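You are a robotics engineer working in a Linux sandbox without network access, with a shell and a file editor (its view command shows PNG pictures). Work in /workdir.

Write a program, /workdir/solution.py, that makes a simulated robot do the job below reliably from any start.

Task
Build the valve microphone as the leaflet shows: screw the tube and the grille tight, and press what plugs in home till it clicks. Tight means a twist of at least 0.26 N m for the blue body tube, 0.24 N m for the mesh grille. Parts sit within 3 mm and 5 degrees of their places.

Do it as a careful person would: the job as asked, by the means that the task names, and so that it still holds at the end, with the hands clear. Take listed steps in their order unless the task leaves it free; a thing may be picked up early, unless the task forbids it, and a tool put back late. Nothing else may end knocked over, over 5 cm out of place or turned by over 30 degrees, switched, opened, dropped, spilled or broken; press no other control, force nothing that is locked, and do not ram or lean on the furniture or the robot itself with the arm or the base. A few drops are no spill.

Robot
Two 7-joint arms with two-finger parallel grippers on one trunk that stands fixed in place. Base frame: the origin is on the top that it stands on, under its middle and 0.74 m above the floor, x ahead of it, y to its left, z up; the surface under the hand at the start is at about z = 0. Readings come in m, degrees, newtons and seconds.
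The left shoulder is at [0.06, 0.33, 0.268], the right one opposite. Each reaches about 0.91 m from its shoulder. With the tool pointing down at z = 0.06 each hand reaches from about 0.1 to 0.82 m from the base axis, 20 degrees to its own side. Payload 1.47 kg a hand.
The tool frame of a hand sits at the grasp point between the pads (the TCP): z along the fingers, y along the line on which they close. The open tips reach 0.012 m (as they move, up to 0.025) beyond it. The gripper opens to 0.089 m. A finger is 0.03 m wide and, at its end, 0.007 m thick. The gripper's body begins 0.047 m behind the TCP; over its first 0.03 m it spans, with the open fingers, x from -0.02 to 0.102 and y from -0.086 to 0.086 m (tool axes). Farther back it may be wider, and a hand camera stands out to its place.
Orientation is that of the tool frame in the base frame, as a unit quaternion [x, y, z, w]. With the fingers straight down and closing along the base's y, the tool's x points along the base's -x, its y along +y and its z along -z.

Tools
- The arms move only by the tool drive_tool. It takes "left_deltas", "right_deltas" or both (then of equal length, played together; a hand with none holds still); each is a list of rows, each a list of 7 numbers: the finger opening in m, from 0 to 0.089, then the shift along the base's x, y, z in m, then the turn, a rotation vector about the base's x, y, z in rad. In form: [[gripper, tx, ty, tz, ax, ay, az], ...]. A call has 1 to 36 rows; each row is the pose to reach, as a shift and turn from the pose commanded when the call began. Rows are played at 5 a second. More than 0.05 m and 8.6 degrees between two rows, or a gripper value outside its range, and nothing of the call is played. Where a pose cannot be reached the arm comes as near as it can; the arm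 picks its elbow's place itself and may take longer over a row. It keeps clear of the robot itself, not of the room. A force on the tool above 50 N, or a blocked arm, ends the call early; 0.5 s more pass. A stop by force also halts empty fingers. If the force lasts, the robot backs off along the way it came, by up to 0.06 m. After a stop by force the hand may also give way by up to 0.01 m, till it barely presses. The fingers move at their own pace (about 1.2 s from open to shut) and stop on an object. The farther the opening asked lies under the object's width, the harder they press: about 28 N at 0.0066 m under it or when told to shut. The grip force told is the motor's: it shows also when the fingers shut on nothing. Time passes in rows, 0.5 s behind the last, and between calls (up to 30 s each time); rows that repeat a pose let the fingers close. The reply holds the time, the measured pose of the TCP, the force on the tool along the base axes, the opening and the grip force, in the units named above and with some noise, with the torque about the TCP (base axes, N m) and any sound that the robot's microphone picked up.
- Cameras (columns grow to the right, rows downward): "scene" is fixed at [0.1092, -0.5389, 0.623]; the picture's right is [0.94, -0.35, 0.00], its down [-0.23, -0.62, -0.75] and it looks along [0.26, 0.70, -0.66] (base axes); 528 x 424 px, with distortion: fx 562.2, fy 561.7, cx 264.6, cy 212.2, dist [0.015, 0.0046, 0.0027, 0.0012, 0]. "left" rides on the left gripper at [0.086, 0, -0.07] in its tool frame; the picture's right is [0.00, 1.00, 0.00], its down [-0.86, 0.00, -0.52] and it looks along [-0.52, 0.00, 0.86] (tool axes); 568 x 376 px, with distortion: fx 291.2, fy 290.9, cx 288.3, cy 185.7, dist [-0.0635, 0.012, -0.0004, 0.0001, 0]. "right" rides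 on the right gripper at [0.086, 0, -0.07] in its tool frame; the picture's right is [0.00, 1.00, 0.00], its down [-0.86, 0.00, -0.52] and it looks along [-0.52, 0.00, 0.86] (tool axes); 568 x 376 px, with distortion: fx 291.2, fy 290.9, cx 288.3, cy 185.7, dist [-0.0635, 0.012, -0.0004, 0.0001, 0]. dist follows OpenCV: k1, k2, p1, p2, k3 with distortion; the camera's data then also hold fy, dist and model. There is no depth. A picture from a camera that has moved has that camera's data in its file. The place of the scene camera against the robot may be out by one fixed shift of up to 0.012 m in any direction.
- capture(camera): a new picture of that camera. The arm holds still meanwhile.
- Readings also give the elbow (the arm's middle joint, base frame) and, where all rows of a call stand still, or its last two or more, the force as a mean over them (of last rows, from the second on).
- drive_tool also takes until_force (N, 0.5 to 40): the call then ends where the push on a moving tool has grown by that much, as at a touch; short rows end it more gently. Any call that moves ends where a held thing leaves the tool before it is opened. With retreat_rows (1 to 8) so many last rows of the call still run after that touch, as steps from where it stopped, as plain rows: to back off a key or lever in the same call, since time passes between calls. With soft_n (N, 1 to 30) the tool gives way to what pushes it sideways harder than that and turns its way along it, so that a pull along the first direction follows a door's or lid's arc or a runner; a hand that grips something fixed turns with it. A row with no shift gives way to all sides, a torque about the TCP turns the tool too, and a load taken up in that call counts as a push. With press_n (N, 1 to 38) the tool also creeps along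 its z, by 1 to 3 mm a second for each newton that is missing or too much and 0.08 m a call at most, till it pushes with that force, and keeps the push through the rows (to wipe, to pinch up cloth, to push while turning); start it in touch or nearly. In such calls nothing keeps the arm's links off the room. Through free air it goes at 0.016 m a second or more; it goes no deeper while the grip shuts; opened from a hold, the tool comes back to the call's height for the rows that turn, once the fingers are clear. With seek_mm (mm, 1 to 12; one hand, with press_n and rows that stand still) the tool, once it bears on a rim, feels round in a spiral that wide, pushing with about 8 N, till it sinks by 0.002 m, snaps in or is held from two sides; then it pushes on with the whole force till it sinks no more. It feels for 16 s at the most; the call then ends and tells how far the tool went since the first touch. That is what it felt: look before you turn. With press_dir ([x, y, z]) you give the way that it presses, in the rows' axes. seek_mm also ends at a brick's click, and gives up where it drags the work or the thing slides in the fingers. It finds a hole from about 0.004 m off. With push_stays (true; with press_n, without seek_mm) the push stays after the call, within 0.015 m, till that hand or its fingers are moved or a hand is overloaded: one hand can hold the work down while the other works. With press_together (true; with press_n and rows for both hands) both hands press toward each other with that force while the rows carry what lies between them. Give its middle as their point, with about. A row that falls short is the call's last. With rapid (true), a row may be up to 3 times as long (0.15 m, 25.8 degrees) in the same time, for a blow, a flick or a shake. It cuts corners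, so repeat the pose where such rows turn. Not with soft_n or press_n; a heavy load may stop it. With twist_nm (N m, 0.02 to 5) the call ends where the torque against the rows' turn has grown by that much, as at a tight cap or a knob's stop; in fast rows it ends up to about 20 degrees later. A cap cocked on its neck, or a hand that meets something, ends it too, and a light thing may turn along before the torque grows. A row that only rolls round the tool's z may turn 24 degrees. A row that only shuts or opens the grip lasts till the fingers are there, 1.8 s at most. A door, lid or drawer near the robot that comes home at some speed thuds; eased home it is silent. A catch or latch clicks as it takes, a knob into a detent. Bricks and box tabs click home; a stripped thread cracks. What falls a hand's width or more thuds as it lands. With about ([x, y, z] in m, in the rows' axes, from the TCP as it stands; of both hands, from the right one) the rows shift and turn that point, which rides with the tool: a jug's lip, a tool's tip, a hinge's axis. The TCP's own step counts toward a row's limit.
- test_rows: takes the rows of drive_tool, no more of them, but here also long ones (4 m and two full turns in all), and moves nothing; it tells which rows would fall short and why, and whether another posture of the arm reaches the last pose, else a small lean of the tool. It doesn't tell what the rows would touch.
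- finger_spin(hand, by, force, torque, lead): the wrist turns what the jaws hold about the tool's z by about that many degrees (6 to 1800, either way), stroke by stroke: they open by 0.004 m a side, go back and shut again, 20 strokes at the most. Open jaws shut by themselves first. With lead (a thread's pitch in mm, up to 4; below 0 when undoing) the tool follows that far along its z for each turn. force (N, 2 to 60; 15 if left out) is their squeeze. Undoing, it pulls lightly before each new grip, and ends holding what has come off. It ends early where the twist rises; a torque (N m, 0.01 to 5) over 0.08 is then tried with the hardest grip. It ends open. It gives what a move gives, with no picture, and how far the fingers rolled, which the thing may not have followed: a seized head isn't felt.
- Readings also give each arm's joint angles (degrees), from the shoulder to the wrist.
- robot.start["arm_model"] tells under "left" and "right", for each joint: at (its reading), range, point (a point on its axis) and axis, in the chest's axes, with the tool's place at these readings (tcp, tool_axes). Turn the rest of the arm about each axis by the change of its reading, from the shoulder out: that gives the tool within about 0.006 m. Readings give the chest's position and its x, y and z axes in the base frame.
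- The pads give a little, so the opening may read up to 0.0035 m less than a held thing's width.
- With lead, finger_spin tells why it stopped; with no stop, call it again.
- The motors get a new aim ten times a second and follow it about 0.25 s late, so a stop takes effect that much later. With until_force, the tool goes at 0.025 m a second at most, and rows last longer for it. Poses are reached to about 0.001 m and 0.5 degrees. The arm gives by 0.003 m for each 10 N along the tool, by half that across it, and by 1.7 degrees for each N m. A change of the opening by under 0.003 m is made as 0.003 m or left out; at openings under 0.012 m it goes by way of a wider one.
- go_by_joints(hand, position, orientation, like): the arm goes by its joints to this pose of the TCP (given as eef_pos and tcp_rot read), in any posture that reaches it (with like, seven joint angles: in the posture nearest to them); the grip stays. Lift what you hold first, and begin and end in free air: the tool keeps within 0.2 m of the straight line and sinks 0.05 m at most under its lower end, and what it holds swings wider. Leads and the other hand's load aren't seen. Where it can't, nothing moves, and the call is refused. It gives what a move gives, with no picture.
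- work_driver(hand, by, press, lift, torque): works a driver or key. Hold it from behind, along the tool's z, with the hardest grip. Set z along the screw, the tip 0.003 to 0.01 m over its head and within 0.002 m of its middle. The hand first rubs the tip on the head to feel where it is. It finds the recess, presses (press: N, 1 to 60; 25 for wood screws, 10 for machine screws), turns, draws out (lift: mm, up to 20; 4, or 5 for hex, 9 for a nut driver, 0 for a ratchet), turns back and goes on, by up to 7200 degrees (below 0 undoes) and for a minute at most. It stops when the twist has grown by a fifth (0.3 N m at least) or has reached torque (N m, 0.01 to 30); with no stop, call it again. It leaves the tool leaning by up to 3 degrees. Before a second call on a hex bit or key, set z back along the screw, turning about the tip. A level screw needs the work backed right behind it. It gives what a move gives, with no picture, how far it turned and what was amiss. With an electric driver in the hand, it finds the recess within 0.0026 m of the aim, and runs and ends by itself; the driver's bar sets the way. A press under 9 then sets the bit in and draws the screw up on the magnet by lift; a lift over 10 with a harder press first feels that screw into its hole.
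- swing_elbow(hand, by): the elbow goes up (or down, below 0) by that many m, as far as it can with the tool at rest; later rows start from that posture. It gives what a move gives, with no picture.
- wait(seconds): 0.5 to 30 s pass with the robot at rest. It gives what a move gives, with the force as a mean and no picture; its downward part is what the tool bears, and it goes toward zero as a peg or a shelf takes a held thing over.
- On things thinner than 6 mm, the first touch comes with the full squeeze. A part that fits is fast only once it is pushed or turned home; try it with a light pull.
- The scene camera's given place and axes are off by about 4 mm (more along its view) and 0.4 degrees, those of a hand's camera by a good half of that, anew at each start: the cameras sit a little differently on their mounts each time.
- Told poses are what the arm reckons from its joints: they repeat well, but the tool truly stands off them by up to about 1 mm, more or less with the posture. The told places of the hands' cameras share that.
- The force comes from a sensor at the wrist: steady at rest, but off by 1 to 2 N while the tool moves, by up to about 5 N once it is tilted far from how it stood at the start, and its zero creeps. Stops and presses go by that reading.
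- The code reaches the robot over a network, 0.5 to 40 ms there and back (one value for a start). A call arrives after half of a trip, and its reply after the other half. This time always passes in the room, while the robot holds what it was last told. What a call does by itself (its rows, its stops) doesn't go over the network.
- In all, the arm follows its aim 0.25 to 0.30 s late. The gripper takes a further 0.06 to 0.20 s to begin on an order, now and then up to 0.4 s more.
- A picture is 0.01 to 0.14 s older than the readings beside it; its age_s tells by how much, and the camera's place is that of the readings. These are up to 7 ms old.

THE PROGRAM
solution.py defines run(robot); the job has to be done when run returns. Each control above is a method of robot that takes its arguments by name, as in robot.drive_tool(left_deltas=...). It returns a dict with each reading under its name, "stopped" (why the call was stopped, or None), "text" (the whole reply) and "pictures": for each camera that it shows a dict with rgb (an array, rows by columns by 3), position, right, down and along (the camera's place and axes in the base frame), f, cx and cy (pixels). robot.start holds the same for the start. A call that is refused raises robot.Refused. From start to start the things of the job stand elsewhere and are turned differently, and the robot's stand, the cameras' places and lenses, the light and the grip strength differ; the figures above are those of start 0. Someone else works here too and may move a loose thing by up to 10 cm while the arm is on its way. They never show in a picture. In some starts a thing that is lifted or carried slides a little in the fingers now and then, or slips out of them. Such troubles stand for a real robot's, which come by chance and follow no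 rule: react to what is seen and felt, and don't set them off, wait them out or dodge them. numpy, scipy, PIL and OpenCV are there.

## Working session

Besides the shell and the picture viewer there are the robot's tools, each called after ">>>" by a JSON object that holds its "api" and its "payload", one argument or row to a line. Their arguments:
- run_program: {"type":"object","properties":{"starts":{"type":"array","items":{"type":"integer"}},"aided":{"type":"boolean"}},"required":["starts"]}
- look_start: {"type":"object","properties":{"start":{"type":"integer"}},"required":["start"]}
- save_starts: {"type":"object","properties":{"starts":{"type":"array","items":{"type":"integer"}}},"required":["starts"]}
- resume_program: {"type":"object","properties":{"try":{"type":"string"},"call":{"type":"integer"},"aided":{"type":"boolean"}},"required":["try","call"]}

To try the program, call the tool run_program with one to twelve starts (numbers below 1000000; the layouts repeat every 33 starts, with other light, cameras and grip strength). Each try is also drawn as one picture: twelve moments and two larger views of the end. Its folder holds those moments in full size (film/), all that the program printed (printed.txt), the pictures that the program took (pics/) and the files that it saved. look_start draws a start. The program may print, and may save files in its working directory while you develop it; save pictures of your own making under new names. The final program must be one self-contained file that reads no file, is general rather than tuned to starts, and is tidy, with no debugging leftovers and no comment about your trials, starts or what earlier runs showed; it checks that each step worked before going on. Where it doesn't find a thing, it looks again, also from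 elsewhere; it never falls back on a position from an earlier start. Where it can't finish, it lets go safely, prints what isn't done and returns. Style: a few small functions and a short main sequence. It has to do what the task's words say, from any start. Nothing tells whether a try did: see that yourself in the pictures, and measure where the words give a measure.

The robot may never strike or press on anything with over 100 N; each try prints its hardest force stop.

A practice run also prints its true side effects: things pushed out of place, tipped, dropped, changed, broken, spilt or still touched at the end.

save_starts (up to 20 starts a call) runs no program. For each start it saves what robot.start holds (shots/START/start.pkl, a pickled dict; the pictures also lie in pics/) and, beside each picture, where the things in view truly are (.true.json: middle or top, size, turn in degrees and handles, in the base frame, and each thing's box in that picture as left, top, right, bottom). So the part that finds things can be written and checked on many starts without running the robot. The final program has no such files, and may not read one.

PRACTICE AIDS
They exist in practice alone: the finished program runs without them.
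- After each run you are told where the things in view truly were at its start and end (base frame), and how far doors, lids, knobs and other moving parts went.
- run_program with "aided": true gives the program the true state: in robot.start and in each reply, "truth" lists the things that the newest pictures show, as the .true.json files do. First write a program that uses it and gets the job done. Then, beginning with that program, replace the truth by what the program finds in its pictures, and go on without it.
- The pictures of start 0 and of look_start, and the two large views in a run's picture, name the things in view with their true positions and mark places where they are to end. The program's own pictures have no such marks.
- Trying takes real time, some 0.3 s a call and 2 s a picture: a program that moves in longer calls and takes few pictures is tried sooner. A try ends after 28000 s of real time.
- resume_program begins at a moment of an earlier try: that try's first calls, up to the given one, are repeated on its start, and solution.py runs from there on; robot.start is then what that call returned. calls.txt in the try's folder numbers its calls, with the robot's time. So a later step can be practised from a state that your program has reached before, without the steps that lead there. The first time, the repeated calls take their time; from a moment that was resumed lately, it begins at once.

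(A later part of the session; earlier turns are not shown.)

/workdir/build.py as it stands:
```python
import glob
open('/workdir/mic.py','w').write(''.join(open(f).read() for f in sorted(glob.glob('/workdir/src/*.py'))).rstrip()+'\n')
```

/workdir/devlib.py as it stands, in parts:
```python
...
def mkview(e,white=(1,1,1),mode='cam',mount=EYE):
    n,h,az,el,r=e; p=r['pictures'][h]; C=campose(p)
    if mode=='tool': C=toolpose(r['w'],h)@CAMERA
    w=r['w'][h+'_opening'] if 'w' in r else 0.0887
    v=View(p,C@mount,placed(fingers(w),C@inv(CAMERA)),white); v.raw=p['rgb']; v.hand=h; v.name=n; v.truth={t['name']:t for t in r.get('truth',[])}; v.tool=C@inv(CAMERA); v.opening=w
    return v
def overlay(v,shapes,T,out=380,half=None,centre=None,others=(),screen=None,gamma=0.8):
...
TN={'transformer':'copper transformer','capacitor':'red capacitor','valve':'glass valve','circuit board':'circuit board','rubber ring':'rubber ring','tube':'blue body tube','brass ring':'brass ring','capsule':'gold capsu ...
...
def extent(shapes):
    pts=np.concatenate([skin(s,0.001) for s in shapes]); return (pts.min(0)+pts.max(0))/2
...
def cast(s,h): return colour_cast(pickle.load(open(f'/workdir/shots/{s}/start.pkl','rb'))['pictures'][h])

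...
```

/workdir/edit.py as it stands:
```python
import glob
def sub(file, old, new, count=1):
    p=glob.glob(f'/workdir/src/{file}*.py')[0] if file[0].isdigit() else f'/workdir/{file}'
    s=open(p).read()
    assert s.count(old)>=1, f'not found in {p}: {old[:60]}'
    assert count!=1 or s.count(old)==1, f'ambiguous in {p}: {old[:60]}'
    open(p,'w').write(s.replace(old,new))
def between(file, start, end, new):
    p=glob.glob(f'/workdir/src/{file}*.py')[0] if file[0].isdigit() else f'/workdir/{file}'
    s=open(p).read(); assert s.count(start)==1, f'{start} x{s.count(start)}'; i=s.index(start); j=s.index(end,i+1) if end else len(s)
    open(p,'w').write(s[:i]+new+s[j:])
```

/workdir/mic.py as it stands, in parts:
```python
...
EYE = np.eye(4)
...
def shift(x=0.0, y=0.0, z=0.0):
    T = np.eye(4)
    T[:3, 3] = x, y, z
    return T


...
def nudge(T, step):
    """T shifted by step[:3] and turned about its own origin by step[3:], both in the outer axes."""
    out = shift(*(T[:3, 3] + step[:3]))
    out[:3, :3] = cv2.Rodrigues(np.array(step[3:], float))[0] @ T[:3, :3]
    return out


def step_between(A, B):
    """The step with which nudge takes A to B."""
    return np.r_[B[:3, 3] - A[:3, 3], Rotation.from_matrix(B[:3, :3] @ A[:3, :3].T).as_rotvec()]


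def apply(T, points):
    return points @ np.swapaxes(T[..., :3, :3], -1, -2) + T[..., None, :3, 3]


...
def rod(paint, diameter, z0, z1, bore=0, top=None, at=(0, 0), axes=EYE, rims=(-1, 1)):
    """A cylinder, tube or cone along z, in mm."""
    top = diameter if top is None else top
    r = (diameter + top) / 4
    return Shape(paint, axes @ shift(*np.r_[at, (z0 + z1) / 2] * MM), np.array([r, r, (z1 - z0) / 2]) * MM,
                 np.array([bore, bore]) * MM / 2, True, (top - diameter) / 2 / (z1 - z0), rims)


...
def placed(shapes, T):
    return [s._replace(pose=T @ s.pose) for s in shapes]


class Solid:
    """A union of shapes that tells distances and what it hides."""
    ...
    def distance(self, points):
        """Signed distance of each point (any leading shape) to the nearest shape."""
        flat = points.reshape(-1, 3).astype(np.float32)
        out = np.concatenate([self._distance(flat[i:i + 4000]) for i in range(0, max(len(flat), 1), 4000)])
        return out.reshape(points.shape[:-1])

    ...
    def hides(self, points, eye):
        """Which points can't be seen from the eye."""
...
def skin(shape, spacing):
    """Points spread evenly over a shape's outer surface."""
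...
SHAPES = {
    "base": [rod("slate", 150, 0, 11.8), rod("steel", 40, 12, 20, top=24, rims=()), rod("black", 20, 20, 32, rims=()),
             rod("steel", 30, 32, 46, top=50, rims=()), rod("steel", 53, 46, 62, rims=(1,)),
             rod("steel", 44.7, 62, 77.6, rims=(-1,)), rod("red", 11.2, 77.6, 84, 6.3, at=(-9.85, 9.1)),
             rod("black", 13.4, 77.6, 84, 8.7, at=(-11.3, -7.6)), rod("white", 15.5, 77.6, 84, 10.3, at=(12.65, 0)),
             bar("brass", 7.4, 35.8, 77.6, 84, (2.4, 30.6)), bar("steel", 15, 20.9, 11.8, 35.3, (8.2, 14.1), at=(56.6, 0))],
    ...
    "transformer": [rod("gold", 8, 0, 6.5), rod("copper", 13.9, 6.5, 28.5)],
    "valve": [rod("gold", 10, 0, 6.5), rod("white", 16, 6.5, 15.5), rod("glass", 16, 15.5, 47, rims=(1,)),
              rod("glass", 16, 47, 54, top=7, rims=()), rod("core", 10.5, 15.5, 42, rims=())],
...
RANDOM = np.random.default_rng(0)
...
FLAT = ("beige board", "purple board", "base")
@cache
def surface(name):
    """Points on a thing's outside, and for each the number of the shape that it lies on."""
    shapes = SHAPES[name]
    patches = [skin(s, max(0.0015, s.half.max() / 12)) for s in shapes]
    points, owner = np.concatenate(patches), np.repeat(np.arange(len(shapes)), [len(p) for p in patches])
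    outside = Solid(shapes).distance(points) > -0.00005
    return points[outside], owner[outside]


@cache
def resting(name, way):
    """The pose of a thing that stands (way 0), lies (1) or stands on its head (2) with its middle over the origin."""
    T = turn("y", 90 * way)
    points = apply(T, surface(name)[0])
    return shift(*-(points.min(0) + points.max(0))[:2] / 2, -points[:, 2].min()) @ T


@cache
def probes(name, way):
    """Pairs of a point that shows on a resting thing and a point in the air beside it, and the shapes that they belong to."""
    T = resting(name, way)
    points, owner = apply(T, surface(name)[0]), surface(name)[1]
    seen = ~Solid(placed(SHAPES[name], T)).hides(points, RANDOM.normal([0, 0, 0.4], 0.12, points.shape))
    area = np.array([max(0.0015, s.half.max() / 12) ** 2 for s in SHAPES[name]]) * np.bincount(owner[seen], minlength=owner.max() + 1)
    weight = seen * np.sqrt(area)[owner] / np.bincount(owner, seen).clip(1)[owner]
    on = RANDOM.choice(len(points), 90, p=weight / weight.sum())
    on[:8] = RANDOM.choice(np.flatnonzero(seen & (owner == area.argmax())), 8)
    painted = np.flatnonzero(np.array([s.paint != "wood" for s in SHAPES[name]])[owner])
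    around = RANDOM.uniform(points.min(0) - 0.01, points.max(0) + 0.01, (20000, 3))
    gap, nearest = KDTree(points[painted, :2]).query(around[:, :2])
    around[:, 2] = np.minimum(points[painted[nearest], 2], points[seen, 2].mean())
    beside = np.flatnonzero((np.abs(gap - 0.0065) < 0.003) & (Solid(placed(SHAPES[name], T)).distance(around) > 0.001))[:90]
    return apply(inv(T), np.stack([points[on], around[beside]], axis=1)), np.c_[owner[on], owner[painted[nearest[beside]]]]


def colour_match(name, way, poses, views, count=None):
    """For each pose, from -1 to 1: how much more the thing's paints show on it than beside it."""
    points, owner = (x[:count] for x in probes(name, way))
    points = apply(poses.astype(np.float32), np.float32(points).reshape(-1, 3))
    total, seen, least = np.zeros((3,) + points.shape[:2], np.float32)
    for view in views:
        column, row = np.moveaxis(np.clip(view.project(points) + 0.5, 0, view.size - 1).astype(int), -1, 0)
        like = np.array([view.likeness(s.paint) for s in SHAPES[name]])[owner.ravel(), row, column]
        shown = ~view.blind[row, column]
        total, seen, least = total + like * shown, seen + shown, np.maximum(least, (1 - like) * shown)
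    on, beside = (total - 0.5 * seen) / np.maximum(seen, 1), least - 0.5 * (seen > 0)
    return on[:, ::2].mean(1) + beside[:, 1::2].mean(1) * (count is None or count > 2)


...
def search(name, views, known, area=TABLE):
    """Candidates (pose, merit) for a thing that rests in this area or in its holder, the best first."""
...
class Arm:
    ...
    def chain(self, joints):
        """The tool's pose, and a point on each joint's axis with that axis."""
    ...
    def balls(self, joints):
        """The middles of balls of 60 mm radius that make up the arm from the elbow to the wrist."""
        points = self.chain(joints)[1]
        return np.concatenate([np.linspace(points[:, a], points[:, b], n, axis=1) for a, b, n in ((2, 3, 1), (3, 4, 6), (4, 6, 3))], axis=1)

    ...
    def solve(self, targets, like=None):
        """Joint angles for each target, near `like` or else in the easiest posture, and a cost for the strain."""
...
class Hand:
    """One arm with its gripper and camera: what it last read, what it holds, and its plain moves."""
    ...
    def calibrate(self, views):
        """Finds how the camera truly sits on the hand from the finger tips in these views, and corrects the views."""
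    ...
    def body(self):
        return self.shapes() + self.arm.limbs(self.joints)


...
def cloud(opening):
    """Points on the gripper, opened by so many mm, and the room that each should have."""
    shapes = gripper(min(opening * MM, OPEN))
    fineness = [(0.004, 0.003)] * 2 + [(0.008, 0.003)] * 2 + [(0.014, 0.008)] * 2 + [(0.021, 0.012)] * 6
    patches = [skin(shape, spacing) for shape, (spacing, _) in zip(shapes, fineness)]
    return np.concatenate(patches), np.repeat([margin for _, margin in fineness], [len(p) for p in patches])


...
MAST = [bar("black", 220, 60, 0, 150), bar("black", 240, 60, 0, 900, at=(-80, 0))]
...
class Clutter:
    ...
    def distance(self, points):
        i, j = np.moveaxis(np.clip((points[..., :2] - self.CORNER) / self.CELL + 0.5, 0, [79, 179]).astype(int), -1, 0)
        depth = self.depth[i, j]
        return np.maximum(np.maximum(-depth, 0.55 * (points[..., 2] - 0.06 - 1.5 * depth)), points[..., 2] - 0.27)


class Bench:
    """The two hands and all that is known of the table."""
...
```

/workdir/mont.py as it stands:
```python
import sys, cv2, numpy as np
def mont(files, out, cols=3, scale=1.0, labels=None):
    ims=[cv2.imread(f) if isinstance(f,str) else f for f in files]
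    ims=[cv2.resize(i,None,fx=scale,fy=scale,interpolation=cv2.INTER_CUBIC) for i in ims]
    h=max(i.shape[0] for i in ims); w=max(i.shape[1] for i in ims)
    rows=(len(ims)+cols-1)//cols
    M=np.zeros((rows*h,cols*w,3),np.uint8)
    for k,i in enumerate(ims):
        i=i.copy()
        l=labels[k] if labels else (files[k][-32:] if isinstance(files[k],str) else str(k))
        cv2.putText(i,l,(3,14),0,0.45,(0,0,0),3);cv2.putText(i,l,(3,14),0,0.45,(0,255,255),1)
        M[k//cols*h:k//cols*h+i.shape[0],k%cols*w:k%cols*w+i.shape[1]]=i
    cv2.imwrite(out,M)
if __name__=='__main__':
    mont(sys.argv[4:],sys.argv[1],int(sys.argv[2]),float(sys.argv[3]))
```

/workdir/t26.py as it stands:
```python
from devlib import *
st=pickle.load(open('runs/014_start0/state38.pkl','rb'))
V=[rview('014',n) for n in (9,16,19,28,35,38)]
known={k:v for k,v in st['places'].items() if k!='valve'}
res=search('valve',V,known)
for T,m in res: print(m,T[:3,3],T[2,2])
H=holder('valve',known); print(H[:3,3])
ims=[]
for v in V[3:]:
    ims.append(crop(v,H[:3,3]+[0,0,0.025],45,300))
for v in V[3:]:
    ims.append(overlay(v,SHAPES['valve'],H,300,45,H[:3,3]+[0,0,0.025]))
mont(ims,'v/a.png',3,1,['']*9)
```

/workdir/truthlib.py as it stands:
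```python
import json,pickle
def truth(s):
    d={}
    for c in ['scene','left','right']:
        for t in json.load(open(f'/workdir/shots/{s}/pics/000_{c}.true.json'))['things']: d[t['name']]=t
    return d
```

>>> {"api": "run_program", "payload": {
  "starts": [0],
  "aided": true
}}

```text
start 0: the program ran to its end; ended at 85 s after 103 calls; force stops 0; side effects: none; picture: runs/015_start0/film.png
truly, at the start (base frame, m): microphone base middle [0.232, 0.176, 0.042], turned 75.0 degrees; rubber ring middle [0.344, 0.457, 0.013], turned 27.0 degrees; brass ring middle [0.282, 0.014, 0.013], turned 2.0 degrees; copper transformer middle [0.288, 0.342, 0.016], turned 74.0 degrees; red capacitor middle [0.413, 0.397, 0.014], turned 138.0 degrees; glass valve middle [0.265, 0.497, 0.037], turned -94.0 degrees; circuit board middle [0.344, 0.532, 0.011], turned -149.0 degrees; blue body tube middle [0.427, 0.061, 0.033], turned -21.0 degrees; gold capsule middle [0.25, -0.06, 0.03], turned -90.0 degrees; mesh grille middle [0.297, -0.133, 0.036], turned 119.0 degrees; metal post middle [0.37, -0.047, 0.072], turned -90.0 degrees; pop screen middle [0.37, -0.13, 0.062], turned -90.0 degrees; purple parts board middle [0.31, -0.055, 0.017], turned -90.0 degrees; microphone leaflet middle [0.606, 0.234, 0.133], turned -87.0 degrees; beige parts board middle [0.321, 0.433, 0.011], turned -94.0 degrees; teal t-shirt middle [0.614, 0.683, 0.048], its own corners (two of the hem, then the upper outer ends) [[0.52, 0.674, 0.008], [0.624, 0.702, 0.006], [0.533, 0.554, 0.016], [0.545, 0.742, 0.005]], the middle of its top edge [0.724, 0.65, 0.009], 12% lying open
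truly, at the end (base frame, m): microphone base middle [0.232, 0.176, 0.042], turned 75.0 degrees; rubber ring middle [0.344, 0.457, 0.013], turned 27.0 degrees; brass ring middle [0.282, 0.014, 0.013], turned 2.0 degrees; copper transformer middle [0.288, 0.342, 0.016], turned 74.0 degrees; red capacitor middle [0.413, 0.397, 0.014], turned 138.0 degrees; glass valve middle [0.265, 0.497, 0.037], turned -94.0 degrees; circuit board middle [0.344, 0.532, 0.011], turned -149.0 degrees; blue body tube middle [0.427, 0.061, 0.033], turned -21.0 degrees; gold capsule middle [0.25, -0.06, 0.03], turned -90.0 degrees; mesh grille middle [0.297, -0.133, 0.036], turned 119.0 degrees; metal post middle [0.37, -0.047, 0.072], turned -90.0 degrees; pop screen middle [0.37, -0.13, 0.062], turned -90.0 degrees; yellow sock middle [0.353, 0.841, 0.021], its own corners (two of the hem, then the upper outer ends) [[0.285, 0.816, 0.005], [0.371, 0.805, 0.026], [0.366, 0.854, 0.006], [0.38, 0.899, 0.009]], the middle of its top edge [0.324, 0.872, 0.03], 32% lying open; microphone leaflet middle [0.606, 0.234, 0.133], turned -87.0 degrees; grey basket middle [0.225, 0.922, 0.035], turned -90.0 degrees; teal t-shirt middle [0.614, 0.683, 0.048], its own corners (two of the hem, then the upper outer ends) [[0.52, 0.674, 0.008], [0.624, 0.702, 0.006], [0.533, 0.554, 0.016], [0.545, 0.742, 0.005]], the middle of its top edge [0.724, 0.65, 0.009], 12% lying open
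refused 0.3 180 -45
refused 0.3 0 -45
every row is in reach
every row is in reach
```

```bash
cd /workdir && export OMP_NUM_THREADS=1 OPENBLAS_NUM_THREADS=1 && python - <<'E'
import pickle,re
out=pickle.load(open('runs/015_start0/probe.pkl','rb'))
n=0
for y,roll,tilt,dz,T,q,text in out:
    if 'every' in text: continue
    n+=1
    if n<3: print(text)
    m=re.search(r'row (\d+)',text)
    print(y,roll,tilt,dz,'x=%.2f'%(0.36-0.01*(int(m.group(1))-1)), re.search(r'row \d+[^;]*',text).group(0)[:90])
print([(o[0],o[1],o[2],o[3]) for o in out if 'every' in o[-1]])
E
```

```text
right hand would fall short: row 26, 27, 28, 29, 30, 31, 32, 33, 34, 35, 36 (row 26: the arm would meet the robot's body; short by 0.01 m and 0.0 degrees; no clear posture reaches the last pose from here; it does with the tool turned by [-15.0, 0.0, 0.0] degrees about the base axes)
-0.2 0 0 -0.15 x=0.11 row 26, 27, 28, 29, 30, 31, 32, 33, 34, 35, 36 (row 26: the arm would meet the robot's bod
right hand would fall short: row 23, 24, 25, 26, 27, 28, 29, 30, 31, 32, 33, 34, 35, 36 (row 23: joint 2, 4 at its end (1 is at the shoulder); short by 0.009 m and 0.0 degrees; no clear posture reaches the last pose from here; it does with the tool turned by [-15.0, 0.0, 0.0] degrees about the base axes)
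-0.2 0 0 -0.28 x=0.14 row 23, 24, 25, 26, 27, 28, 29, 30, 31, 32, 33, 34, 35, 36 (row 23: joint 2, 4 at its end 
-0.2 180 0 -0.15 x=0.11 row 26, 27, 28, 29, 30, 31, 32, 33, 34, 35, 36 (row 26: the arm would meet the robot's bod
-0.2 180 0 -0.28 x=0.14 row 23, 24, 25, 26, 27, 28, 29, 30, 31, 32, 33, 34, 35, 36 (row 23: joint 2, 4 at its end 
-0.2 90 0 -0.15 x=0.13 row 24, 25, 26, 27, 28, 29, 30, 31, 32, 33, 34, 35, 36 (row 24: the arm would meet the rob
-0.2 90 0 -0.28 x=0.17 row 20, 21, 22, 23, 24, 25, 26, 27, 28, 29, 30, 31, 32, 33, 34, 35, 36 (row 20: joint 4, 7
-0.2 180 -45 -0.15 x=0.17 row 20, 21, 22, 23, 24, 25, 26, 27, 28, 29, 30, 31, 32, 33, 34, 35, 36 (row 20: the arm wo
-0.2 180 -45 -0.28 x=0.35 row 2, 3, 4, 5, 6, 7, 8, 9, 10, 11, 12, 13, 14, 15, 16, 17, 18, 19, 20, 21, 22, 23, 24, 25
-0.2 0 -45 -0.15 x=0.16 row 21, 22, 23, 24, 25, 26, 27, 28, 29, 30, 31, 32, 33, 34, 35, 36 (row 21: the arm would 
-0.2 0 -45 -0.28 x=0.35 row 2, 3, 4, 5, 6, 7, 8, 9, 10, 11, 12, 13, 14, 15, 16, 17, 18, 19, 20, 21, 22, 23, 24, 25
-0.1 180 -45 -0.15 x=0.02 row 35, 36 (row 35: the arm would meet the robot's body
-0.1 180 -45 -0.28 x=0.06 row 31, 32, 33, 34, 35, 36 (row 31: the arm would meet the robot's body
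-0.1 0 -45 -0.15 x=0.02 row 35, 36 (row 35: the arm would meet the robot's body
-0.1 0 -45 -0.28 x=0.06 row 31, 32, 33, 34, 35, 36 (row 31: the arm would meet the robot's body
0 0 0 0 x=0.03 row 34, 35, 36 (row 34: the arm would meet the robot's body
0 0 0 -0.15 x=0.07 row 30, 31, 32, 33, 34, 35, 36 (row 30: the arm would meet the robot's body
0 0 0 -0.28 x=0.11 row 26, 27, 28, 29, 30, 31, 32, 33, 34, 35, 36 (row 26: the arm would meet the robot's bod
0 180 0 -0.15 x=0.02 row 35, 36 (row 35: the arm would meet the robot's body
0 180 0 -0.28 x=0.05 row 32, 33, 34, 35, 36 (row 32: the arm would meet the robot's body
0 90 0 0 x=0.02 row 35, 36 (row 35: the arm would meet the robot's body
0 90 0 -0.15 x=0.06 row 31, 32, 33, 34, 35, 36 (row 31: the arm would meet the robot's body
0 90 0 -0.28 x=0.09 row 28, 29, 30, 31, 32, 33, 34, 35, 36 (row 28: the arm would meet the robot's body
0 180 -45 0 x=0.12 row 25, 26, 27, 28, 29, 30, 31, 32, 33, 34, 35, 36 (row 25: the arm would meet the robot's
0 180 -45 -0.15 x=0.16 row 21, 22, 23, 24, 25, 26, 27, 28, 29, 30, 31, 32, 33, 34, 35, 36 (row 21: the arm would 
0 180 -45 -0.28 x=0.19 row 18, 19, 20, 21, 22, 23, 24, 25, 26, 27, 28, 29, 30, 31, 32, 33, 34, 35, 36 (row 18: th
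0 0 -45 0 x=0.12 row 25, 26, 27, 28, 29, 30, 31, 32, 33, 34, 35, 36 (row 25: the arm would meet the robot's
0 0 -45 -0.15 x=0.16 row 21, 22, 23, 24, 25, 26, 27, 28, 29, 30, 31, 32, 33, 34, 35, 36 (row 21: the arm would 
0 0 -45 -0.28 x=0.19 row 18, 19, 20, 21, 22, 23, 24, 25, 26, 27, 28, 29, 30, 31, 32, 33, 34, 35, 36 (row 18: th
0.1 90 0 -0.28 x=0.02 row 35, 36 (row 35: the arm would meet the robot's body
0.1 180 -45 0 x=0.10 row 27, 28, 29, 30, 31, 32, 33, 34, 35, 36 (row 27: the arm would meet the robot's body
0.1 180 -45 -0.15 x=0.09 row 28, 29, 30, 31, 32, 33, 34, 35, 36 (row 28: the arm would meet the robot's body
0.1 180 -45 -0.28 x=0.13 row 24, 26, 27, 28, 29, 30, 31, 32, 33, 34, 35, 36 (row 24: the arm would meet the robot's
0.1 0 -45 0 x=0.10 row 27, 28, 29, 30, 31, 32, 33, 34, 35, 36 (row 27: the arm would meet the robot's body
0.1 0 -45 -0.15 x=0.09 row 28, 29, 30, 31, 32, 33, 34, 35, 36 (row 28: the arm would meet the robot's body
0.1 0 -45 -0.28 x=0.13 row 24, 26, 27, 28, 29, 30, 31, 32, 33, 34, 35, 36 (row 24: the arm would meet the robot's
0.2 0 0 0 x=0.18 row 19, 20, 21, 22, 23, 24, 25, 26, 27, 28, 29, 30, 31, 32, 33, 34, 35, 36 (row 19: the ar
0.2 0 0 -0.15 x=0.19 row 18, 19, 20, 21, 22, 23, 24, 25, 26, 27, 28, 29, 30, 31, 32, 33, 34, 35, 36 (row 18: th
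0.2 0 0 -0.28 x=0.17 row 20, 21, 22, 23, 24, 25, 26, 27, 28, 29, 30, 31, 32, 33, 34, 35, 36 (row 20: the arm wo
0.2 180 0 0 x=0.18 row 19, 20, 21, 22, 23, 24, 25, 26, 27, 28, 29, 30, 31, 32, 33, 34, 35, 36 (row 19: the ar
0.2 180 0 -0.15 x=0.18 row 19, 20, 21, 22, 23, 24, 25, 26, 27, 28, 29, 30, 31, 32, 33, 34, 35, 36 (row 19: the ar
0.2 180 0 -0.28 x=0.17 row 20, 21, 22, 23, 24, 25, 26, 27, 28, 29, 30, 31, 32, 33, 34, 35, 36 (row 20: the arm wo
0.2 90 0 -0.15 x=0.19 row 18, 19, 20, 21, 22, 23, 24, 25, 26, 27, 28, 29, 30, 31, 32, 33, 34, 35, 36 (row 18: th
0.2 90 0 -0.28 x=0.17 row 20, 21, 22, 23, 24, 25, 26, 27, 28, 29, 30, 31, 32, 33, 34, 35, 36 (row 20: the arm wo
0.2 180 -45 0 x=0.22 row 15, 16, 17, 18, 19, 20, 21, 22, 23, 24, 25, 26, 27, 28, 29, 30, 31, 32, 33, 34, 35, 36
0.2 180 -45 -0.15 x=0.34 row 3, 4, 5, 6, 7, 8, 9, 10, 11, 12, 13, 14, 15, 16, 17, 18, 19, 20, 21, 22, 23, 24, 25, 2
0.2 180 -45 -0.28 x=0.36 row 1, 2, 3, 4, 5, 6, 7, 8, 9, 10, 11, 12, 13, 14, 15, 16, 17, 18, 19, 20, 21, 22, 23, 24,
0.2 0 -45 0 x=0.22 row 15, 16, 17, 18, 19, 20, 21, 22, 23, 24, 25, 26, 27, 28, 29, 30, 31, 32, 33, 34, 35, 36
0.2 0 -45 -0.15 x=0.34 row 3, 4, 5, 6, 7, 8, 9, 10, 11, 12, 13, 14, 15, 16, 17, 18, 19, 20, 21, 22, 23, 24, 25, 2
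0.2 0 -45 -0.28 x=0.36 row 1, 2, 3, 4, 5, 6, 7, 8, 9, 10, 11, 12, 13, 14, 15, 16, 17, 18, 19, 20, 21, 22, 23, 24,
[(-0.2, 0, 0, 0), (-0.2, 180, 0, 0), (-0.2, 90, 0, 0), (-0.2, 180, -45, 0), (-0.2, 0, -45, 0), (-0.1, 0, 0, 0), (-0.1, 0, 0, -0.15), (-0.1, 0, 0, -0.28), (-0.1, 180, 0, 0), (-0.1, 180, 0, -0.15), (-0.1, 180, 0, -0.28), (-0.1, 90, 0, 0), (-0.1, 90, 0, -0.15), (-0.1, 90, 0, -0.28), (-0.1, 180, -45, 0), (-0.1, 0, -45, 0), (0, 180, 0, 0), (0.1, 0, 0, 0), (0.1, 0, 0, -0.15), (0.1, 0, 0, -0.28), (0.1, 180, 0, 0), (0.1, 180, 0, -0.15), (0.1, 180, 0, -0.28), (0.1, 90, 0, 0), (0.1, 90, 0, -0.15), (0.2, 90, 0, 0)]
```

```bash
cd /workdir && export OMP_NUM_THREADS=1 OPENBLAS_NUM_THREADS=1 && cat > t28.py <<'E'
from devlib import *
import re,types
out=pickle.load(open('runs/015_start0/probe.pkl','rb'))
b=Bench(types.SimpleNamespace(start=pickle.load(open('shots/0/start.pkl','rb'))))
left,right=b.hands
left.joints=np.radians([-40,0,-16,100,0,80,0]); left.pose=left.arm.chain(left.joints[None])[0][0]
G={'colL':b.fixed[:1],'colR':b.fixed[1:2],'mast':MAST,'other':left.body()}
for y,roll,tilt,dz,T,q,text in out:
    if 'every' in text: continue
    m=re.search(r'row (\d+): ([^;]*)',text); k=int(m.group(1))
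    P=shift(-0.01*(k-1.5),0,dz)@T
    for s in np.linspace(0,1,6): q=right.arm.solve(nudge(T,s*step_between(T,P))[None],q)[0][0]
    pts=apply(P,cloud(30)[0]); balls=right.arm.balls(q[None])[0]
    print(y,roll,tilt,dz,'x=%.2f'%P[0,3],m.group(2)[-18:],' '.join(f'{n}:{Solid(S).distance(pts).min()*1000:.0f}/{(Solid(S).distance(balls).min()-0.05)*1000:.0f}' for n,S in G.items()),np.degrees(q).round())
E
python t28.py | grep -v "^-0.2 180 -45\|^0.1 0 -45\|^0 0 -45\|^0.2 0 -45\|^-0.1 0 -45"
```

```text
-0.2 0 0 -0.15 x=0.12 t the robot's body colL:403/402 colR:16/37 mast:125/124 other:368/370 [  67.  -52.    0.  168.    0.   94. -113.]
-0.2 0 0 -0.28 x=0.15 s at the shoulder) colL:407/390 colR:32/-1 mast:109/128 other:379/354 [  56.  -52.    1.  178.    2.   55. -124.]
-0.2 180 0 -0.15 x=0.12 t the robot's body colL:404/403 colR:16/37 mast:125/125 other:369/371 [ 66. -52.   0. 168.   0.  94.  66.]
-0.2 180 0 -0.28 x=0.15 s at the shoulder) colL:408/391 colR:31/-1 mast:110/128 other:380/355 [ 56. -52.   1. 178.   2.  56.  55.]
-0.2 90 0 -0.15 x=0.14 t the robot's body colL:411/409 colR:0/40 mast:141/138 other:380/377 [ 60. -52.   0. 168.   0.  91. 150.]
-0.2 90 0 -0.28 x=0.18 s at the shoulder) colL:418/408 colR:36/-1 mast:125/150 other:384/373 [ 47. -52.   3. 178.   3.  51. 137.]
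-0.2 0 -45 -0.15 x=0.17 t the robot's body colL:406/358 colR:13/15 mast:118/53 other:369/334 [ 64. -34.  48. 162. 157. -57. 119.]
-0.2 0 -45 -0.28 x=0.36 t the robot's body colL:444/397 colR:126/42 mast:173/105 other:415/361 [-14.  44.  66. 171.  57. -83. 163.]
-0.1 180 -45 -0.15 x=0.02 t the robot's body colL:308/337 colR:115/100 mast:7/20 other:270/307 [111. -26.  20. 151. -26.  84. 137.]
-0.1 180 -45 -0.28 x=0.06 t the robot's body colL:303/326 colR:104/55 mast:7/20 other:283/291 [ 98.  -9.  24. 162. -40.  60. 152.]
0 0 0 0 x=0.03 t the robot's body colL:215/264 colR:216/158 mast:-29/-55 other:189/217 [ 62. -31.  24. 123.  12.  87. -99.]
0 0 0 -0.15 x=0.07 t the robot's body colL:201/215 colR:203/120 mast:-29/-23 other:166/192 [  63.  -27.   22.  146.   11.   61. -103.]
0 0 0 -0.28 x=0.11 t the robot's body colL:205/218 colR:207/79 mast:-19/16 other:176/181 [  61.   -8.   21.  156.    5.   33. -103.]
0 180 0 -0.15 x=0.02 t the robot's body colL:203/217 colR:203/121 mast:-30/-65 other:168/195 [ 63. -29.  30. 146.  16.  62.  82.]
0 180 0 -0.28 x=0.05 t the robot's body colL:202/215 colR:202/76 mast:-30/-36 other:176/177 [ 62. -10.  31. 157.  10.  33.  84.]
0 90 0 0 x=0.03 t the robot's body colL:235/267 colR:190/154 mast:-30/-64 other:201/220 [ 39. -41.  38. 122.  24.  91. 161.]
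0 90 0 -0.15 x=0.07 t the robot's body colL:207/217 colR:161/119 mast:-22/-35 other:177/194 [ 48. -33.  37. 146.  22.  63. 161.]
0 90 0 -0.28 x=0.10 t the robot's body colL:208/218 colR:162/77 mast:-30/-6 other:176/181 [ 40. -12.  47. 156.  17.  33. 162.]
0 180 -45 0 x=0.13 t the robot's body colL:209/246 colR:209/158 mast:-29/-71 other:186/214 [ 70. -31.  30. 131. -30.  82. 101.]
0 180 -45 -0.15 x=0.17 t the robot's body colL:209/216 colR:208/104 mast:-1/-46 other:173/187 [ 68. -22.  28. 149. -41.  61. 118.]
0 180 -45 -0.28 x=0.20 t the robot's body colL:214/217 colR:213/97 mast:-22/-24 other:185/184 [ 61.   2.  28. 151. -67.  51. 145.]
0.1 90 0 -0.28 x=0.02 t the robot's body colL:108/118 colR:262/135 mast:-26/-56 other:82/80 [142.  12. -47. 136.  14.  37. 172.]
0.1 180 -45 0 x=0.11 t the robot's body colL:114/163 colR:307/180 mast:18/-50 other:87/120 [ 76.  -6.  29. 111. -40.  89. 111.]
0.1 180 -45 -0.15 x=0.10 t the robot's body colL:102/125 colR:303/159 mast:12/-61 other:64/98 [ 77.   4.  29. 125. -46.  75. 129.]
0.1 180 -45 -0.28 x=0.14 t the robot's body colL:104/116 colR:304/147 mast:7/-72 other:82/86 [ 76.  19.  24. 129. -61.  63. 143.]
0.2 0 0 0 x=0.19 meet the other arm colL:84/156 colR:423/167 mast:157/44 other:35/48 [  74.   14.    3.   79.   -1.   87. -103.]
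0.2 0 0 -0.15 x=0.20 meet the other arm colL:52/74 colR:418/166 mast:157/48 other:23/45 [  73.   16.    3.  101.   -1.   63. -104.]
0.2 0 0 -0.28 x=0.18 meet the other arm colL:46/59 colR:414/160 mast:120/38 other:20/27 [  75.   25.    3.  111.   -2.   44. -101.]
0.2 180 0 0 x=0.19 meet the other arm colL:84/155 colR:422/167 mast:166/45 other:35/48 [73. 14.  5. 79. -1. 87. 78.]
0.2 180 0 -0.15 x=0.19 meet the other arm colL:59/67 colR:416/166 mast:152/45 other:29/39 [ 73.  16.   5. 102.  -1.  62.  78.]
0.2 180 0 -0.28 x=0.18 meet the other arm colL:52/59 colR:414/160 mast:120/39 other:20/27 [ 74.  26.   4. 111.  -3.  44.  80.]
0.2 90 0 -0.15 x=0.19 meet the other arm colL:66/74 colR:379/165 mast:155/34 other:36/45 [ 88.  16. -14. 101.   4.  63. 163.]
0.2 90 0 -0.28 x=0.17 meet the other arm colL:52/58 colR:374/160 mast:85/11 other:20/26 [ 93.  26. -16. 110.  10.  44. 161.]
0.2 180 -45 0 x=0.22 meet the other arm colL:74/98 colR:420/170 mast:135/-27 other:10/16 [ 82.  11.   9.  94. -48.  81. 101.]
0.2 180 -45 -0.15 x=0.34 meet the other arm colL:116/106 colR:441/163 mast:208/51 other:86/76 [ 73.  20.   2. 105. -56.  56. 108.]
0.2 180 -45 -0.28 x=0.36 meet the other arm colL:134/122 colR:448/156 mast:180/63 other:117/95 [ 73.  34.  -2. 105. -65.  46. 121.]
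```

```bash
cd /workdir && python - <<'E'
from truthlib import truth
import numpy as np
L,R=np.array([0.06,0.33]),np.array([0.06,-0.33])
N=['copper transformer','red capacitor','glass valve','circuit board','rubber ring','blue body tube','brass ring','gold capsule','mesh grille','metal post','pop screen']
for s in range(33):
    t=truth(s); b=np.array(t['microphone base']['centre'][:2]); a=np.radians(t['microphone base']['yaw']-90); p=b+0.0566*np.array([np.cos(a),np.sin(a)])
    row=[]
    for n in N:
        if n not in t: row.append('   ?     '); continue
        c=np.array(t[n]['centre']); row.append(f"{c[0]*100:2.0f},{c[1]*100:3.0f}{'^' if t[n]['tilt']<30 else 'v' if t[n]['tilt']>150 else '-'}  ")
    print(f'{s:2} base {b[0]:.2f} {b[1]:5.2f} yaw {np.degrees(a):4.0f} dL {np.linalg.norm(b-L):.2f} post {np.linalg.norm(p-L):.2f} dR {np.linalg.norm(b-R):.2f} |',''.join(row))
E
```

```text
 0 base 0.23  0.18 yaw  -15 dL 0.23 post 0.28 dR 0.53 | 29, 34-  41, 40-  26, 50^  34, 53-  34, 46^  43,  6-  28,  1^  25, -6^  30,-13-  37, -5^  37,-13^  
 1 base 0.36  0.06 yaw  -87 dL 0.41 post 0.45 dR 0.50 | 30, 26-  40, 22-  26, 42-  34, 17-  42, 28^  44,-12-  26,-10^  32,-20-  33,-38-  37,-20^  37,-28^  
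 2 base 0.27  0.23 yaw   82 dL 0.23 post 0.22 dR 0.59 | 37, 52-  42, 43-  27, 57-  29, 42-  43, 53^  35,  3-  27,  3^  34,-15-  36,-23-  37, -5^  38,-13^  
 3 base 0.22 -0.05 yaw -124 dL 0.41 post 0.45 dR 0.33 | 46, 25-  23, 11-  26, 34-  42, 14-  33, 20^  39, -6-  25,-20^  27,-34-  27,-50-  37,-30^  37,-38^  
 4 base 0.27  0.18 yaw -170 dL 0.25 post 0.22 dR 0.55 | 17, 36-  21, 47-  21, 58-  36, 36-  38, 50^  33,  2-  24,  2^     ?     23,-23-  32, -5^  32,-13^  
 5 base 0.26  0.00 yaw   31 dL 0.39 post 0.39 dR 0.39 | 35, 22-  33, 17-  22, 31-  26, 18-  31, 29^  32,-18^  20,-18^  27,-34-  22,-41-  32,-25^  32,-33^  
 6 base 0.29 -0.05 yaw -180 dL 0.45 post 0.42 dR 0.37 | 35,  7-  27, 28-  25, 24^  26,  8-  40, 23^  33,-15-  25,-23^  31,-33-  35,-47v  37,-30^  37,-38^  
 7 base 0.32 -0.04 yaw   87 dL 0.45 post 0.41 dR 0.39 | 39, 33-  28, 20-  25, 24^  40, 22-  30, 25^  36,-15-  23,-21^  33,-32-  31,-43-  37,-30^  37,-38^  
 8 base 0.33  0.06 yaw    0 dL 0.38 post 0.42 dR 0.47 | 36, 19-  26, 43-  26, 36^  28, 25-  35, 30^  40,-12-  31,-13^  35,-24-  33,-33-  39,-19^  40,-28^  
 9 base 0.28 -0.06 yaw    7 dL 0.45 post 0.47 dR 0.35 |    ?     42, 29-  25, 24^  23,  8-  31, 24^  34,-23-  24,-21^  30,-34-  32,-46-  37,-30^  37,-38^  
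10 base 0.28  0.20 yaw -179 dL 0.25 post 0.21 dR 0.58 | 42, 37-  32, 33-  25, 60-  33, 38-  39, 51^  42, 18-  34,  7^  32,-19-  31, -6-  37, -5^  37,-13^  
11 base 0.28 -0.13 yaw -256 dL 0.51 post 0.46 dR 0.30 | 22,  6-  33,  2-  22, 22-  39,  6-  36, 19^  41,-33-  29,-28^  25,-41^  30,-56-  37,-40^  37,-48^  
12 base 0.27  0.14 yaw  -91 dL 0.28 post 0.32 dR 0.52 | 41, 46-  44, 50-  25, 49-  42, 24-  38, 40^  42, 16-  25, -3^  32,-25-  28,-11-  37,-10^  37,-18^  
13 base 0.21 -0.04 yaw  -95 dL 0.40 post 0.45 dR 0.32 | 28, 18-  29, 11-  25, 24^  33, 15-  41, 30^  32,-10-  25,-18^  30,-48-  31,-39-  37,-30^  37,-38^  
14 base 0.25 -0.04 yaw -114 dL 0.41 post 0.45 dR 0.35 | 26, 15-  30, 26-  26, 27-  40, 13-  41,  7^  40,-24-  25,-23^  30,-33-  30,-50v  37,-30^  37,-38^  
15 base 0.24 -0.04 yaw  -22 dL 0.41 post 0.45 dR 0.35 | 33, 16-  37,  7-     ?     42, 14-  40, 23^  37,-21-  26,-21^  25,-42-  32,-32-  37,-30^  37,-38^  
16 base 0.36 -0.04 yaw -107 dL 0.48 post 0.51 dR 0.42 | 30, 17-  30, 20-  26, 27-  43, 14-  42, 25^  38,-19-  28,-19^  27,-47-  32,-39-  37,-30^  37,-38^  
17 base 0.29 -0.05 yaw -178 dL 0.45 post 0.42 dR 0.36 | 31, 16-  42,  3-  27, 34-  31, 26-  21,  9^  42, -5-  33,-18^  31,-38-  25,-38^  37,-30^  37,-38^  
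18 base 0.36 -0.16 yaw -113 dL 0.57 post 0.61 dR 0.34 | 33,  5-  19,  3-  26, 21-  23,  3-  41, -1^  43,-31-  32,-33^  25,-41^  33,-46-  37,-40^  37,-48^  
19 base 0.24  0.22 yaw -185 dL 0.22 post 0.17 dR 0.58 | 29, 54-     ?     24, 59-  37, 52-  38, 46^  33,  6-  23,  8^  32,-16-  28, -8-  37, -5^  37,-13^  
20 base 0.21  0.22 yaw   85 dL 0.19 post 0.17 dR 0.57 | 31, 42-  32, 34-  22, 58-  38, 49-  30, 51^  20,  6-  36, 12^  28,-13-     ?     32, -5^  32,-13^  
21 base 0.28 -0.14 yaw -183 dL 0.52 post 0.49 dR 0.29 | 36, 18-  34,  2-  25, 21-  42, 11-  40,  3^  34,-30-  42,-17^  30,-57-  30,-42-  37,-40^  37,-48^  
22 base 0.26 -0.06 yaw -226 dL 0.43 post 0.38 dR 0.34 | 32,  8-  28, 15-  27, 33-  36, 20-  35, 25^  50,-25-  25,-23^  30,-37-  29,-48-  37,-30^  37,-38^  
23 base 0.20 -0.11 yaw -261 dL 0.46 post 0.41 dR 0.26 | 36, -1-  41, 17-  20, 20^  24,  7-  29, 15^  35,-24-  25,-29^  22,-38-     ?     32,-35^  32,-43^  
24 base 0.25 -0.04 yaw  -72 dL 0.42 post 0.47 dR 0.35 | 21,  9-  30, 20-  25, 31-  37, 30-  40, 20^  37,-20-  41, -4^  34,-47-  26,-54-  37,-30^  37,-38^  
25 base 0.27 -0.07 yaw -173 dL 0.45 post 0.43 dR 0.34 | 30, 24-  37, 23-  28, 36-  36, 29-  36,  8^  38,-19-  27,-23^  32,-48-  31,-37-  37,-30^  37,-38^  
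26 base 0.34  0.05 yaw -107 dL 0.40 post 0.43 dR 0.47 | 27, 20-  42, 14-  26, 44-  41, 24-  35, 31^  42,-10-  30,-10^  34,-25-  32,-32-  40,-20^  39,-28^  
27 base 0.23 -0.04 yaw  -83 dL 0.41 post 0.46 dR 0.34 | 41, 17-  25,  9-  23, 33-  43,  8-  39, 26^  43, -4-  27,-19^  32,-34-  29,-46-  37,-30^  37,-38^  
28 base 0.24 -0.06 yaw -121 dL 0.43 post 0.46 dR 0.33 | 38,  9-  18, 13-  26, 34-  41, 26-  33, 18^  42, -9-  38,-22^  33,-47-  30,-36-  37,-30^  37,-38^  
29 base 0.20 -0.07 yaw  -87 dL 0.43 post 0.48 dR 0.29 | 16,  6-  33,  2-  20, 20^  38, 28-  25, 16^  37, -8-  27,-22^  28,-46-  22,-40-  32,-35^  32,-43^  
30 base 0.22  0.20 yaw -240 dL 0.21 post 0.15 dR 0.55 | 29, 36-  28, 33-     ?     40, 48-  33, 45^  41,  4-  25,  2^  32,-22-  29,-13-  37, -5^  37,-13^  
31 base 0.20  0.00 yaw   21 dL 0.36 post 0.37 dR 0.36 | 22, 13-  36, 21-  20, 37-  25, 30-  37, 16^  37, -8-  23,-15^  20,-39-  29,-42-  32,-25^  32,-33^  
32 base 0.21  0.21 yaw -263 dL 0.19 post 0.15 dR 0.56 | 27, 43-  27, 55-     ?     35, 40-  37, 52^  34,  6-  20,  2^  23, -8-  20,-14^  32, -5^  32,-13^  
```

```bash
cd /workdir && export OMP_NUM_THREADS=1 OPENBLAS_NUM_THREADS=1 && python - <<'E'
from edit import *
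# valve model
between('20','    "valve": [rod("gold", 10','}\n\nHOLDERS','''    "valve": [rod("gold", 10, 0, 6.5), rod("white", 16, 6.5, 15.5), rod("mesh", 10, 15.5, 42, rims=()),
              rod("steel", 13.4, 42, 47, rims=()), rod("steel", 13.4, 47, 52, top=6, rims=()),
              rod("glass", 16, 15.5, 47, rims=()), rod("glass", 16, 47, 54, top=7, rims=())],
''')
between('40','@cache\ndef surface','@cache\ndef resting','''@cache
def surface(name, glass=True):
    """Points on a thing's outside, and for each the number of the shape that it lies on."""
    shapes = [s for s in SHAPES[name] if glass or s.paint != "glass"]
    patches = [skin(s, max(0.0015, s.half.max() / 12)) for s in shapes]
    points, owner = np.concatenate(patches), np.repeat(np.arange(len(shapes)), [len(p) for p in patches])
    outside = Solid(shapes).distance(points) > -0.00005
    return points[outside], owner[outside]


''')
between('40','@cache\ndef probes','def colour_match','''@cache
def probes(name, way):
    """Pairs of a point that shows on a resting thing and a point in the air beside it, and the shapes that they belong to."""
    T, (points, owner) = resting(name, way), surface(name, glass=False)
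    points, shapes = apply(T, points), placed(SHAPES[name][:owner.max() + 1], T)
    seen = ~Solid(shapes).hides(points, RANDOM.normal([0, 0, 0.4], 0.12, points.shape))
    area = np.array([max(0.0015, s.half.max() / 12) ** 2 for s in shapes]) * np.bincount(owner, seen)
    weight = seen * np.sqrt(area)[owner] / np.bincount(owner, seen).clip(1)[owner]
    on = RANDOM.choice(len(points), 90, p=weight / weight.sum())
    on[:8] = RANDOM.choice(np.flatnonzero(seen & (owner == area.argmax())), 8)
    painted = np.flatnonzero(np.array([s.paint != "wood" for s in shapes])[owner])
    around = RANDOM.uniform(points.min(0) - 0.01, points.max(0) + 0.01, (20000, 3))
    gap, nearest = KDTree(points[painted, :2]).query(around[:, :2])
    around[:, 2] = np.minimum(points[painted[nearest], 2], points[seen, 2].mean())
    beside = np.flatnonzero((np.abs(gap - 0.0065) < 0.003) & (Solid(shapes).distance(around) > 0.001))[:90]
    return apply(inv(T), np.stack([points[on], around[beside]], axis=1)), np.c_[owner[on], owner[painted[nearest[beside]]]]


''')
E
python build.py && python t26.py && cat > t15.py <<'E'
from devlib import *
from multiprocessing import Pool
import sys
names=list(SHAPES)
def survey_views(s):
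    L=pickle.load(open(f'/workdir/runs/007_start{s}/log.pkl','rb')); V=[]
    for h in ('right','left'):
        W=[mkview(e,white=cast(s,h),mode='tool') for e in L if e[0]=='survey' and e[1]==h]
        import types; Hand.calibrate(types.SimpleNamespace(mount=EYE),W); V+=W
    return V
def one(s):
    V=survey_views(s); out={}
    tr={}; known={}
    for v in V[::-1]: tr.update(v.truth)
    for n in names:
        t0=time.time(); res=search(n,V,known); known[n]=res[0][0]; t=tr[TN[n]]; c=extent(SHAPES[n])
        err=[norm(apply(T,c[None])[0]-t['centre'])*1000 for T,m in res]
        T,m=res[0]; e=err[0]
        dt=np.degrees(np.arccos(min(1,T[2,2])))-t['tilt']
        if n in FLAT: dt=(np.degrees(np.arctan2(T[1,0],T[0,0]))-t['yaw']+(90 if n=='base' else -90)+180)%360-180
        other=max([r[1] for r,x in zip(res,err) if x>25]+[0])
        v=min(V,key=lambda v:norm(v.pose[:2,3]-T[:2,3]+[0.02,0]))
        out[n]=(f"{m:.2f}/{other:.2f} {e:2.0f} {dt:3.0f}",time.time()-t0,overlay(v,SHAPES[n],T,out=110),T)
    return out
if __name__=='__main__':
    with Pool(2) as p: R=p.map(one,range(11))
    for n in names: print(f'{n[:8]:8}',' |'.join(r[n][0] for r in R),'%.1fs'%np.mean([r[n][1] for r in R]))
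    mont([r[n][2] for r in R for n in names],'v/a.png',len(names),1,['']*200)
    pickle.dump([{n:r[n][3] for n in names} for r in R],open('found7.pkl','wb'))
E
python t15.py
```

```text
0.48747572241370035 [0.26 0.5  0.01] 0.9999994767929434
0.32326623827382195 [ 0.12 -0.33  0.01] 0.00966853963550925
0.16167533741625886 [ 0.24 -0.66  0.  ] 0.999100663555657
-0.06255698945498113 [ 0.41 -0.59  0.  ] 0.9707021334851735
-0.06338673427481421 [ 0.33 -0.63  0.  ] 0.9082281383420242
[0.27 0.5  0.01]
base     0.73/0.00  1   0 |0.75/0.00  1   1 |0.73/0.00  1   0 |0.77/0.00  1  -0 |0.78/0.00  1  -0 |0.73/0.00  0   0 |0.75/0.00  1  -0 |0.72/0.00  1   0 |0.74/0.00  1  -0 |0.74/0.00  2  -0 |0.76/0.00  1   0 0.6s
beige bo 0.54/0.29  2  -0 |0.52/0.27  1   0 |0.59/0.15  1  -0 |0.58/0.28  1  -0 |0.63/0.22  2  -0 |0.54/0.22  1  -0 |0.58/0.25  1  -1 |0.47/0.30  1  -0 |0.49/0.24  1  -1 |0.54/0.29  1  -1 |0.59/0.22  1  -0 0.6s
purple b 0.50/0.18  1  -0 |0.54/0.19  1  -0 |0.53/0.19  1  -0 |0.56/0.30  2  -0 |0.50/0.35  1  -0 |0.49/0.29  1   0 |0.52/0.27  1  -0 |0.57/0.21  2   0 |0.45/0.17  2  -0 |0.48/0.21  2   0 |0.56/0.30  1   0 0.6s
tube     0.64/0.00  2   1 |0.60/0.30  1  -1 |0.71/0.00  1  -0 |0.65/0.00  2   0 |0.74/0.00  1  -1 |0.67/0.00  1   1 |0.73/0.30  1  -1 |0.73/0.32  1  -1 |0.67/0.00  2   0 |0.76/0.28  1  -1 |0.75/0.00  1  -1 3.2s
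pop scre 0.77/0.30  1   0 |0.78/0.32  1   0 |0.58/0.31  0   0 |0.71/0.29  2   0 |1.16/0.27  1   0 |1.11/0.31  1   0 |0.92/0.36  1   0 |0.90/0.25  2   0 |0.74/0.26  2   1 |0.95/0.37  1   0 |0.59/0.29  1   0 2.3s
post     0.67/0.31  2   0 |0.70/0.21  1   0 |0.47/0.32  0   0 |0.82/0.33  2   0 |0.64/0.36  1   0 |0.54/0.26  1   0 |0.89/0.27  1   0 |0.94/0.26  1   0 |0.65/0.26  2   0 |0.93/0.32  1   0 |0.69/0.30  1   0 2.2s
grille   0.72/0.07  1  -0 |0.67/0.10  2  -1 |0.58/0.16  1  -0 |0.37/0.26  9  88 |0.70/0.14  1  -0 |0.69/0.24  0  -1 |0.58/0.15  1  -1 |0.70/0.23  2  -2 |0.69/0.24  1  -1 |0.66/0.16  1   0 |0.74/0.16  1  -0 3.4s
circuit  0.80/0.02  1  -2 |0.78/0.07  1   0 |0.71/0.17  1  -0 |0.73/0.23  1  -0 |0.81/0.28  2  -1 |0.78/0.20  1  -0 |0.80/0.01  1   0 |0.80/0.02  1  -1 |0.79/0.03  1  -0 |0.77/0.00  1  -2 |0.82/0.24  1  -0 2.2s
rubber r 0.85/0.00  1   1 |0.71/0.00  2  -0 |0.81/0.00  1  -0 |0.83/0.00  1   0 |0.88/0.00  1  -0 |0.90/0.00  1   1 |0.89/0.00  2   1 |0.86/0.00  1   1 |0.88/0.00  1   2 |0.82/0.00  2   2 |0.88/0.00  1   1 1.1s
brass ri 0.81/0.00  1   1 |0.82/0.00  1   1 |0.78/0.00  1   2 |0.82/0.00  2   0 |0.81/0.00  1   3 |0.80/0.00  0   2 |0.80/0.00  2   2 |0.78/0.00  2   1 |0.82/0.00  2   3 |0.80/0.00  2   4 |0.84/0.00  1   1 1.1s
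capsule  1.29/0.00  1   0 |0.80/0.01  1  -2 |0.74/0.02  1   2 |0.80/0.02  2   1 |0.72/0.03  1   1 |0.76/0.02  1  -1 |0.83/0.03  2  -3 |0.78/0.03  2  -1 |0.75/0.01  2  -2 |0.84/0.05  2  -3 |0.74/0.19  1   1 2.2s
capacito 0.78/0.00  1   1 |0.76/0.02  1  -0 |0.72/0.01  2  -0 |0.75/0.01  1  -1 |0.77/0.01  1   0 |0.76/0.01  1   1 |0.81/0.01  1   0 |0.74/0.01  1   2 |0.80/0.03  1   1 |0.80/0.01  2   2 |0.81/0.01  0  -1 2.1s
transfor 0.67/0.32  0   0 |0.58/0.27  1   1 |0.69/0.25  1  -1 |0.63/0.35  0  -1 |0.81/0.00  1   0 |0.74/0.01  1   2 |0.79/0.00  1   2 |0.68/0.01  1   2 |0.72/0.00  2   2 |0.75/0.05  2  -0 |0.77/0.01  1   1 2.1s
valve    0.45/0.29  2   0 |0.63/0.33  3   3 |0.65/0.13  2   2 |0.65/0.01  1   1 |0.68/0.10  2  -0 |0.67/0.21  1  -1 |0.87/0.33  1   0 |0.73/0.41  2   0 |0.91/0.17  1   0 |0.88/0.34  1   0 |0.67/0.34  2  -1 2.3s
```

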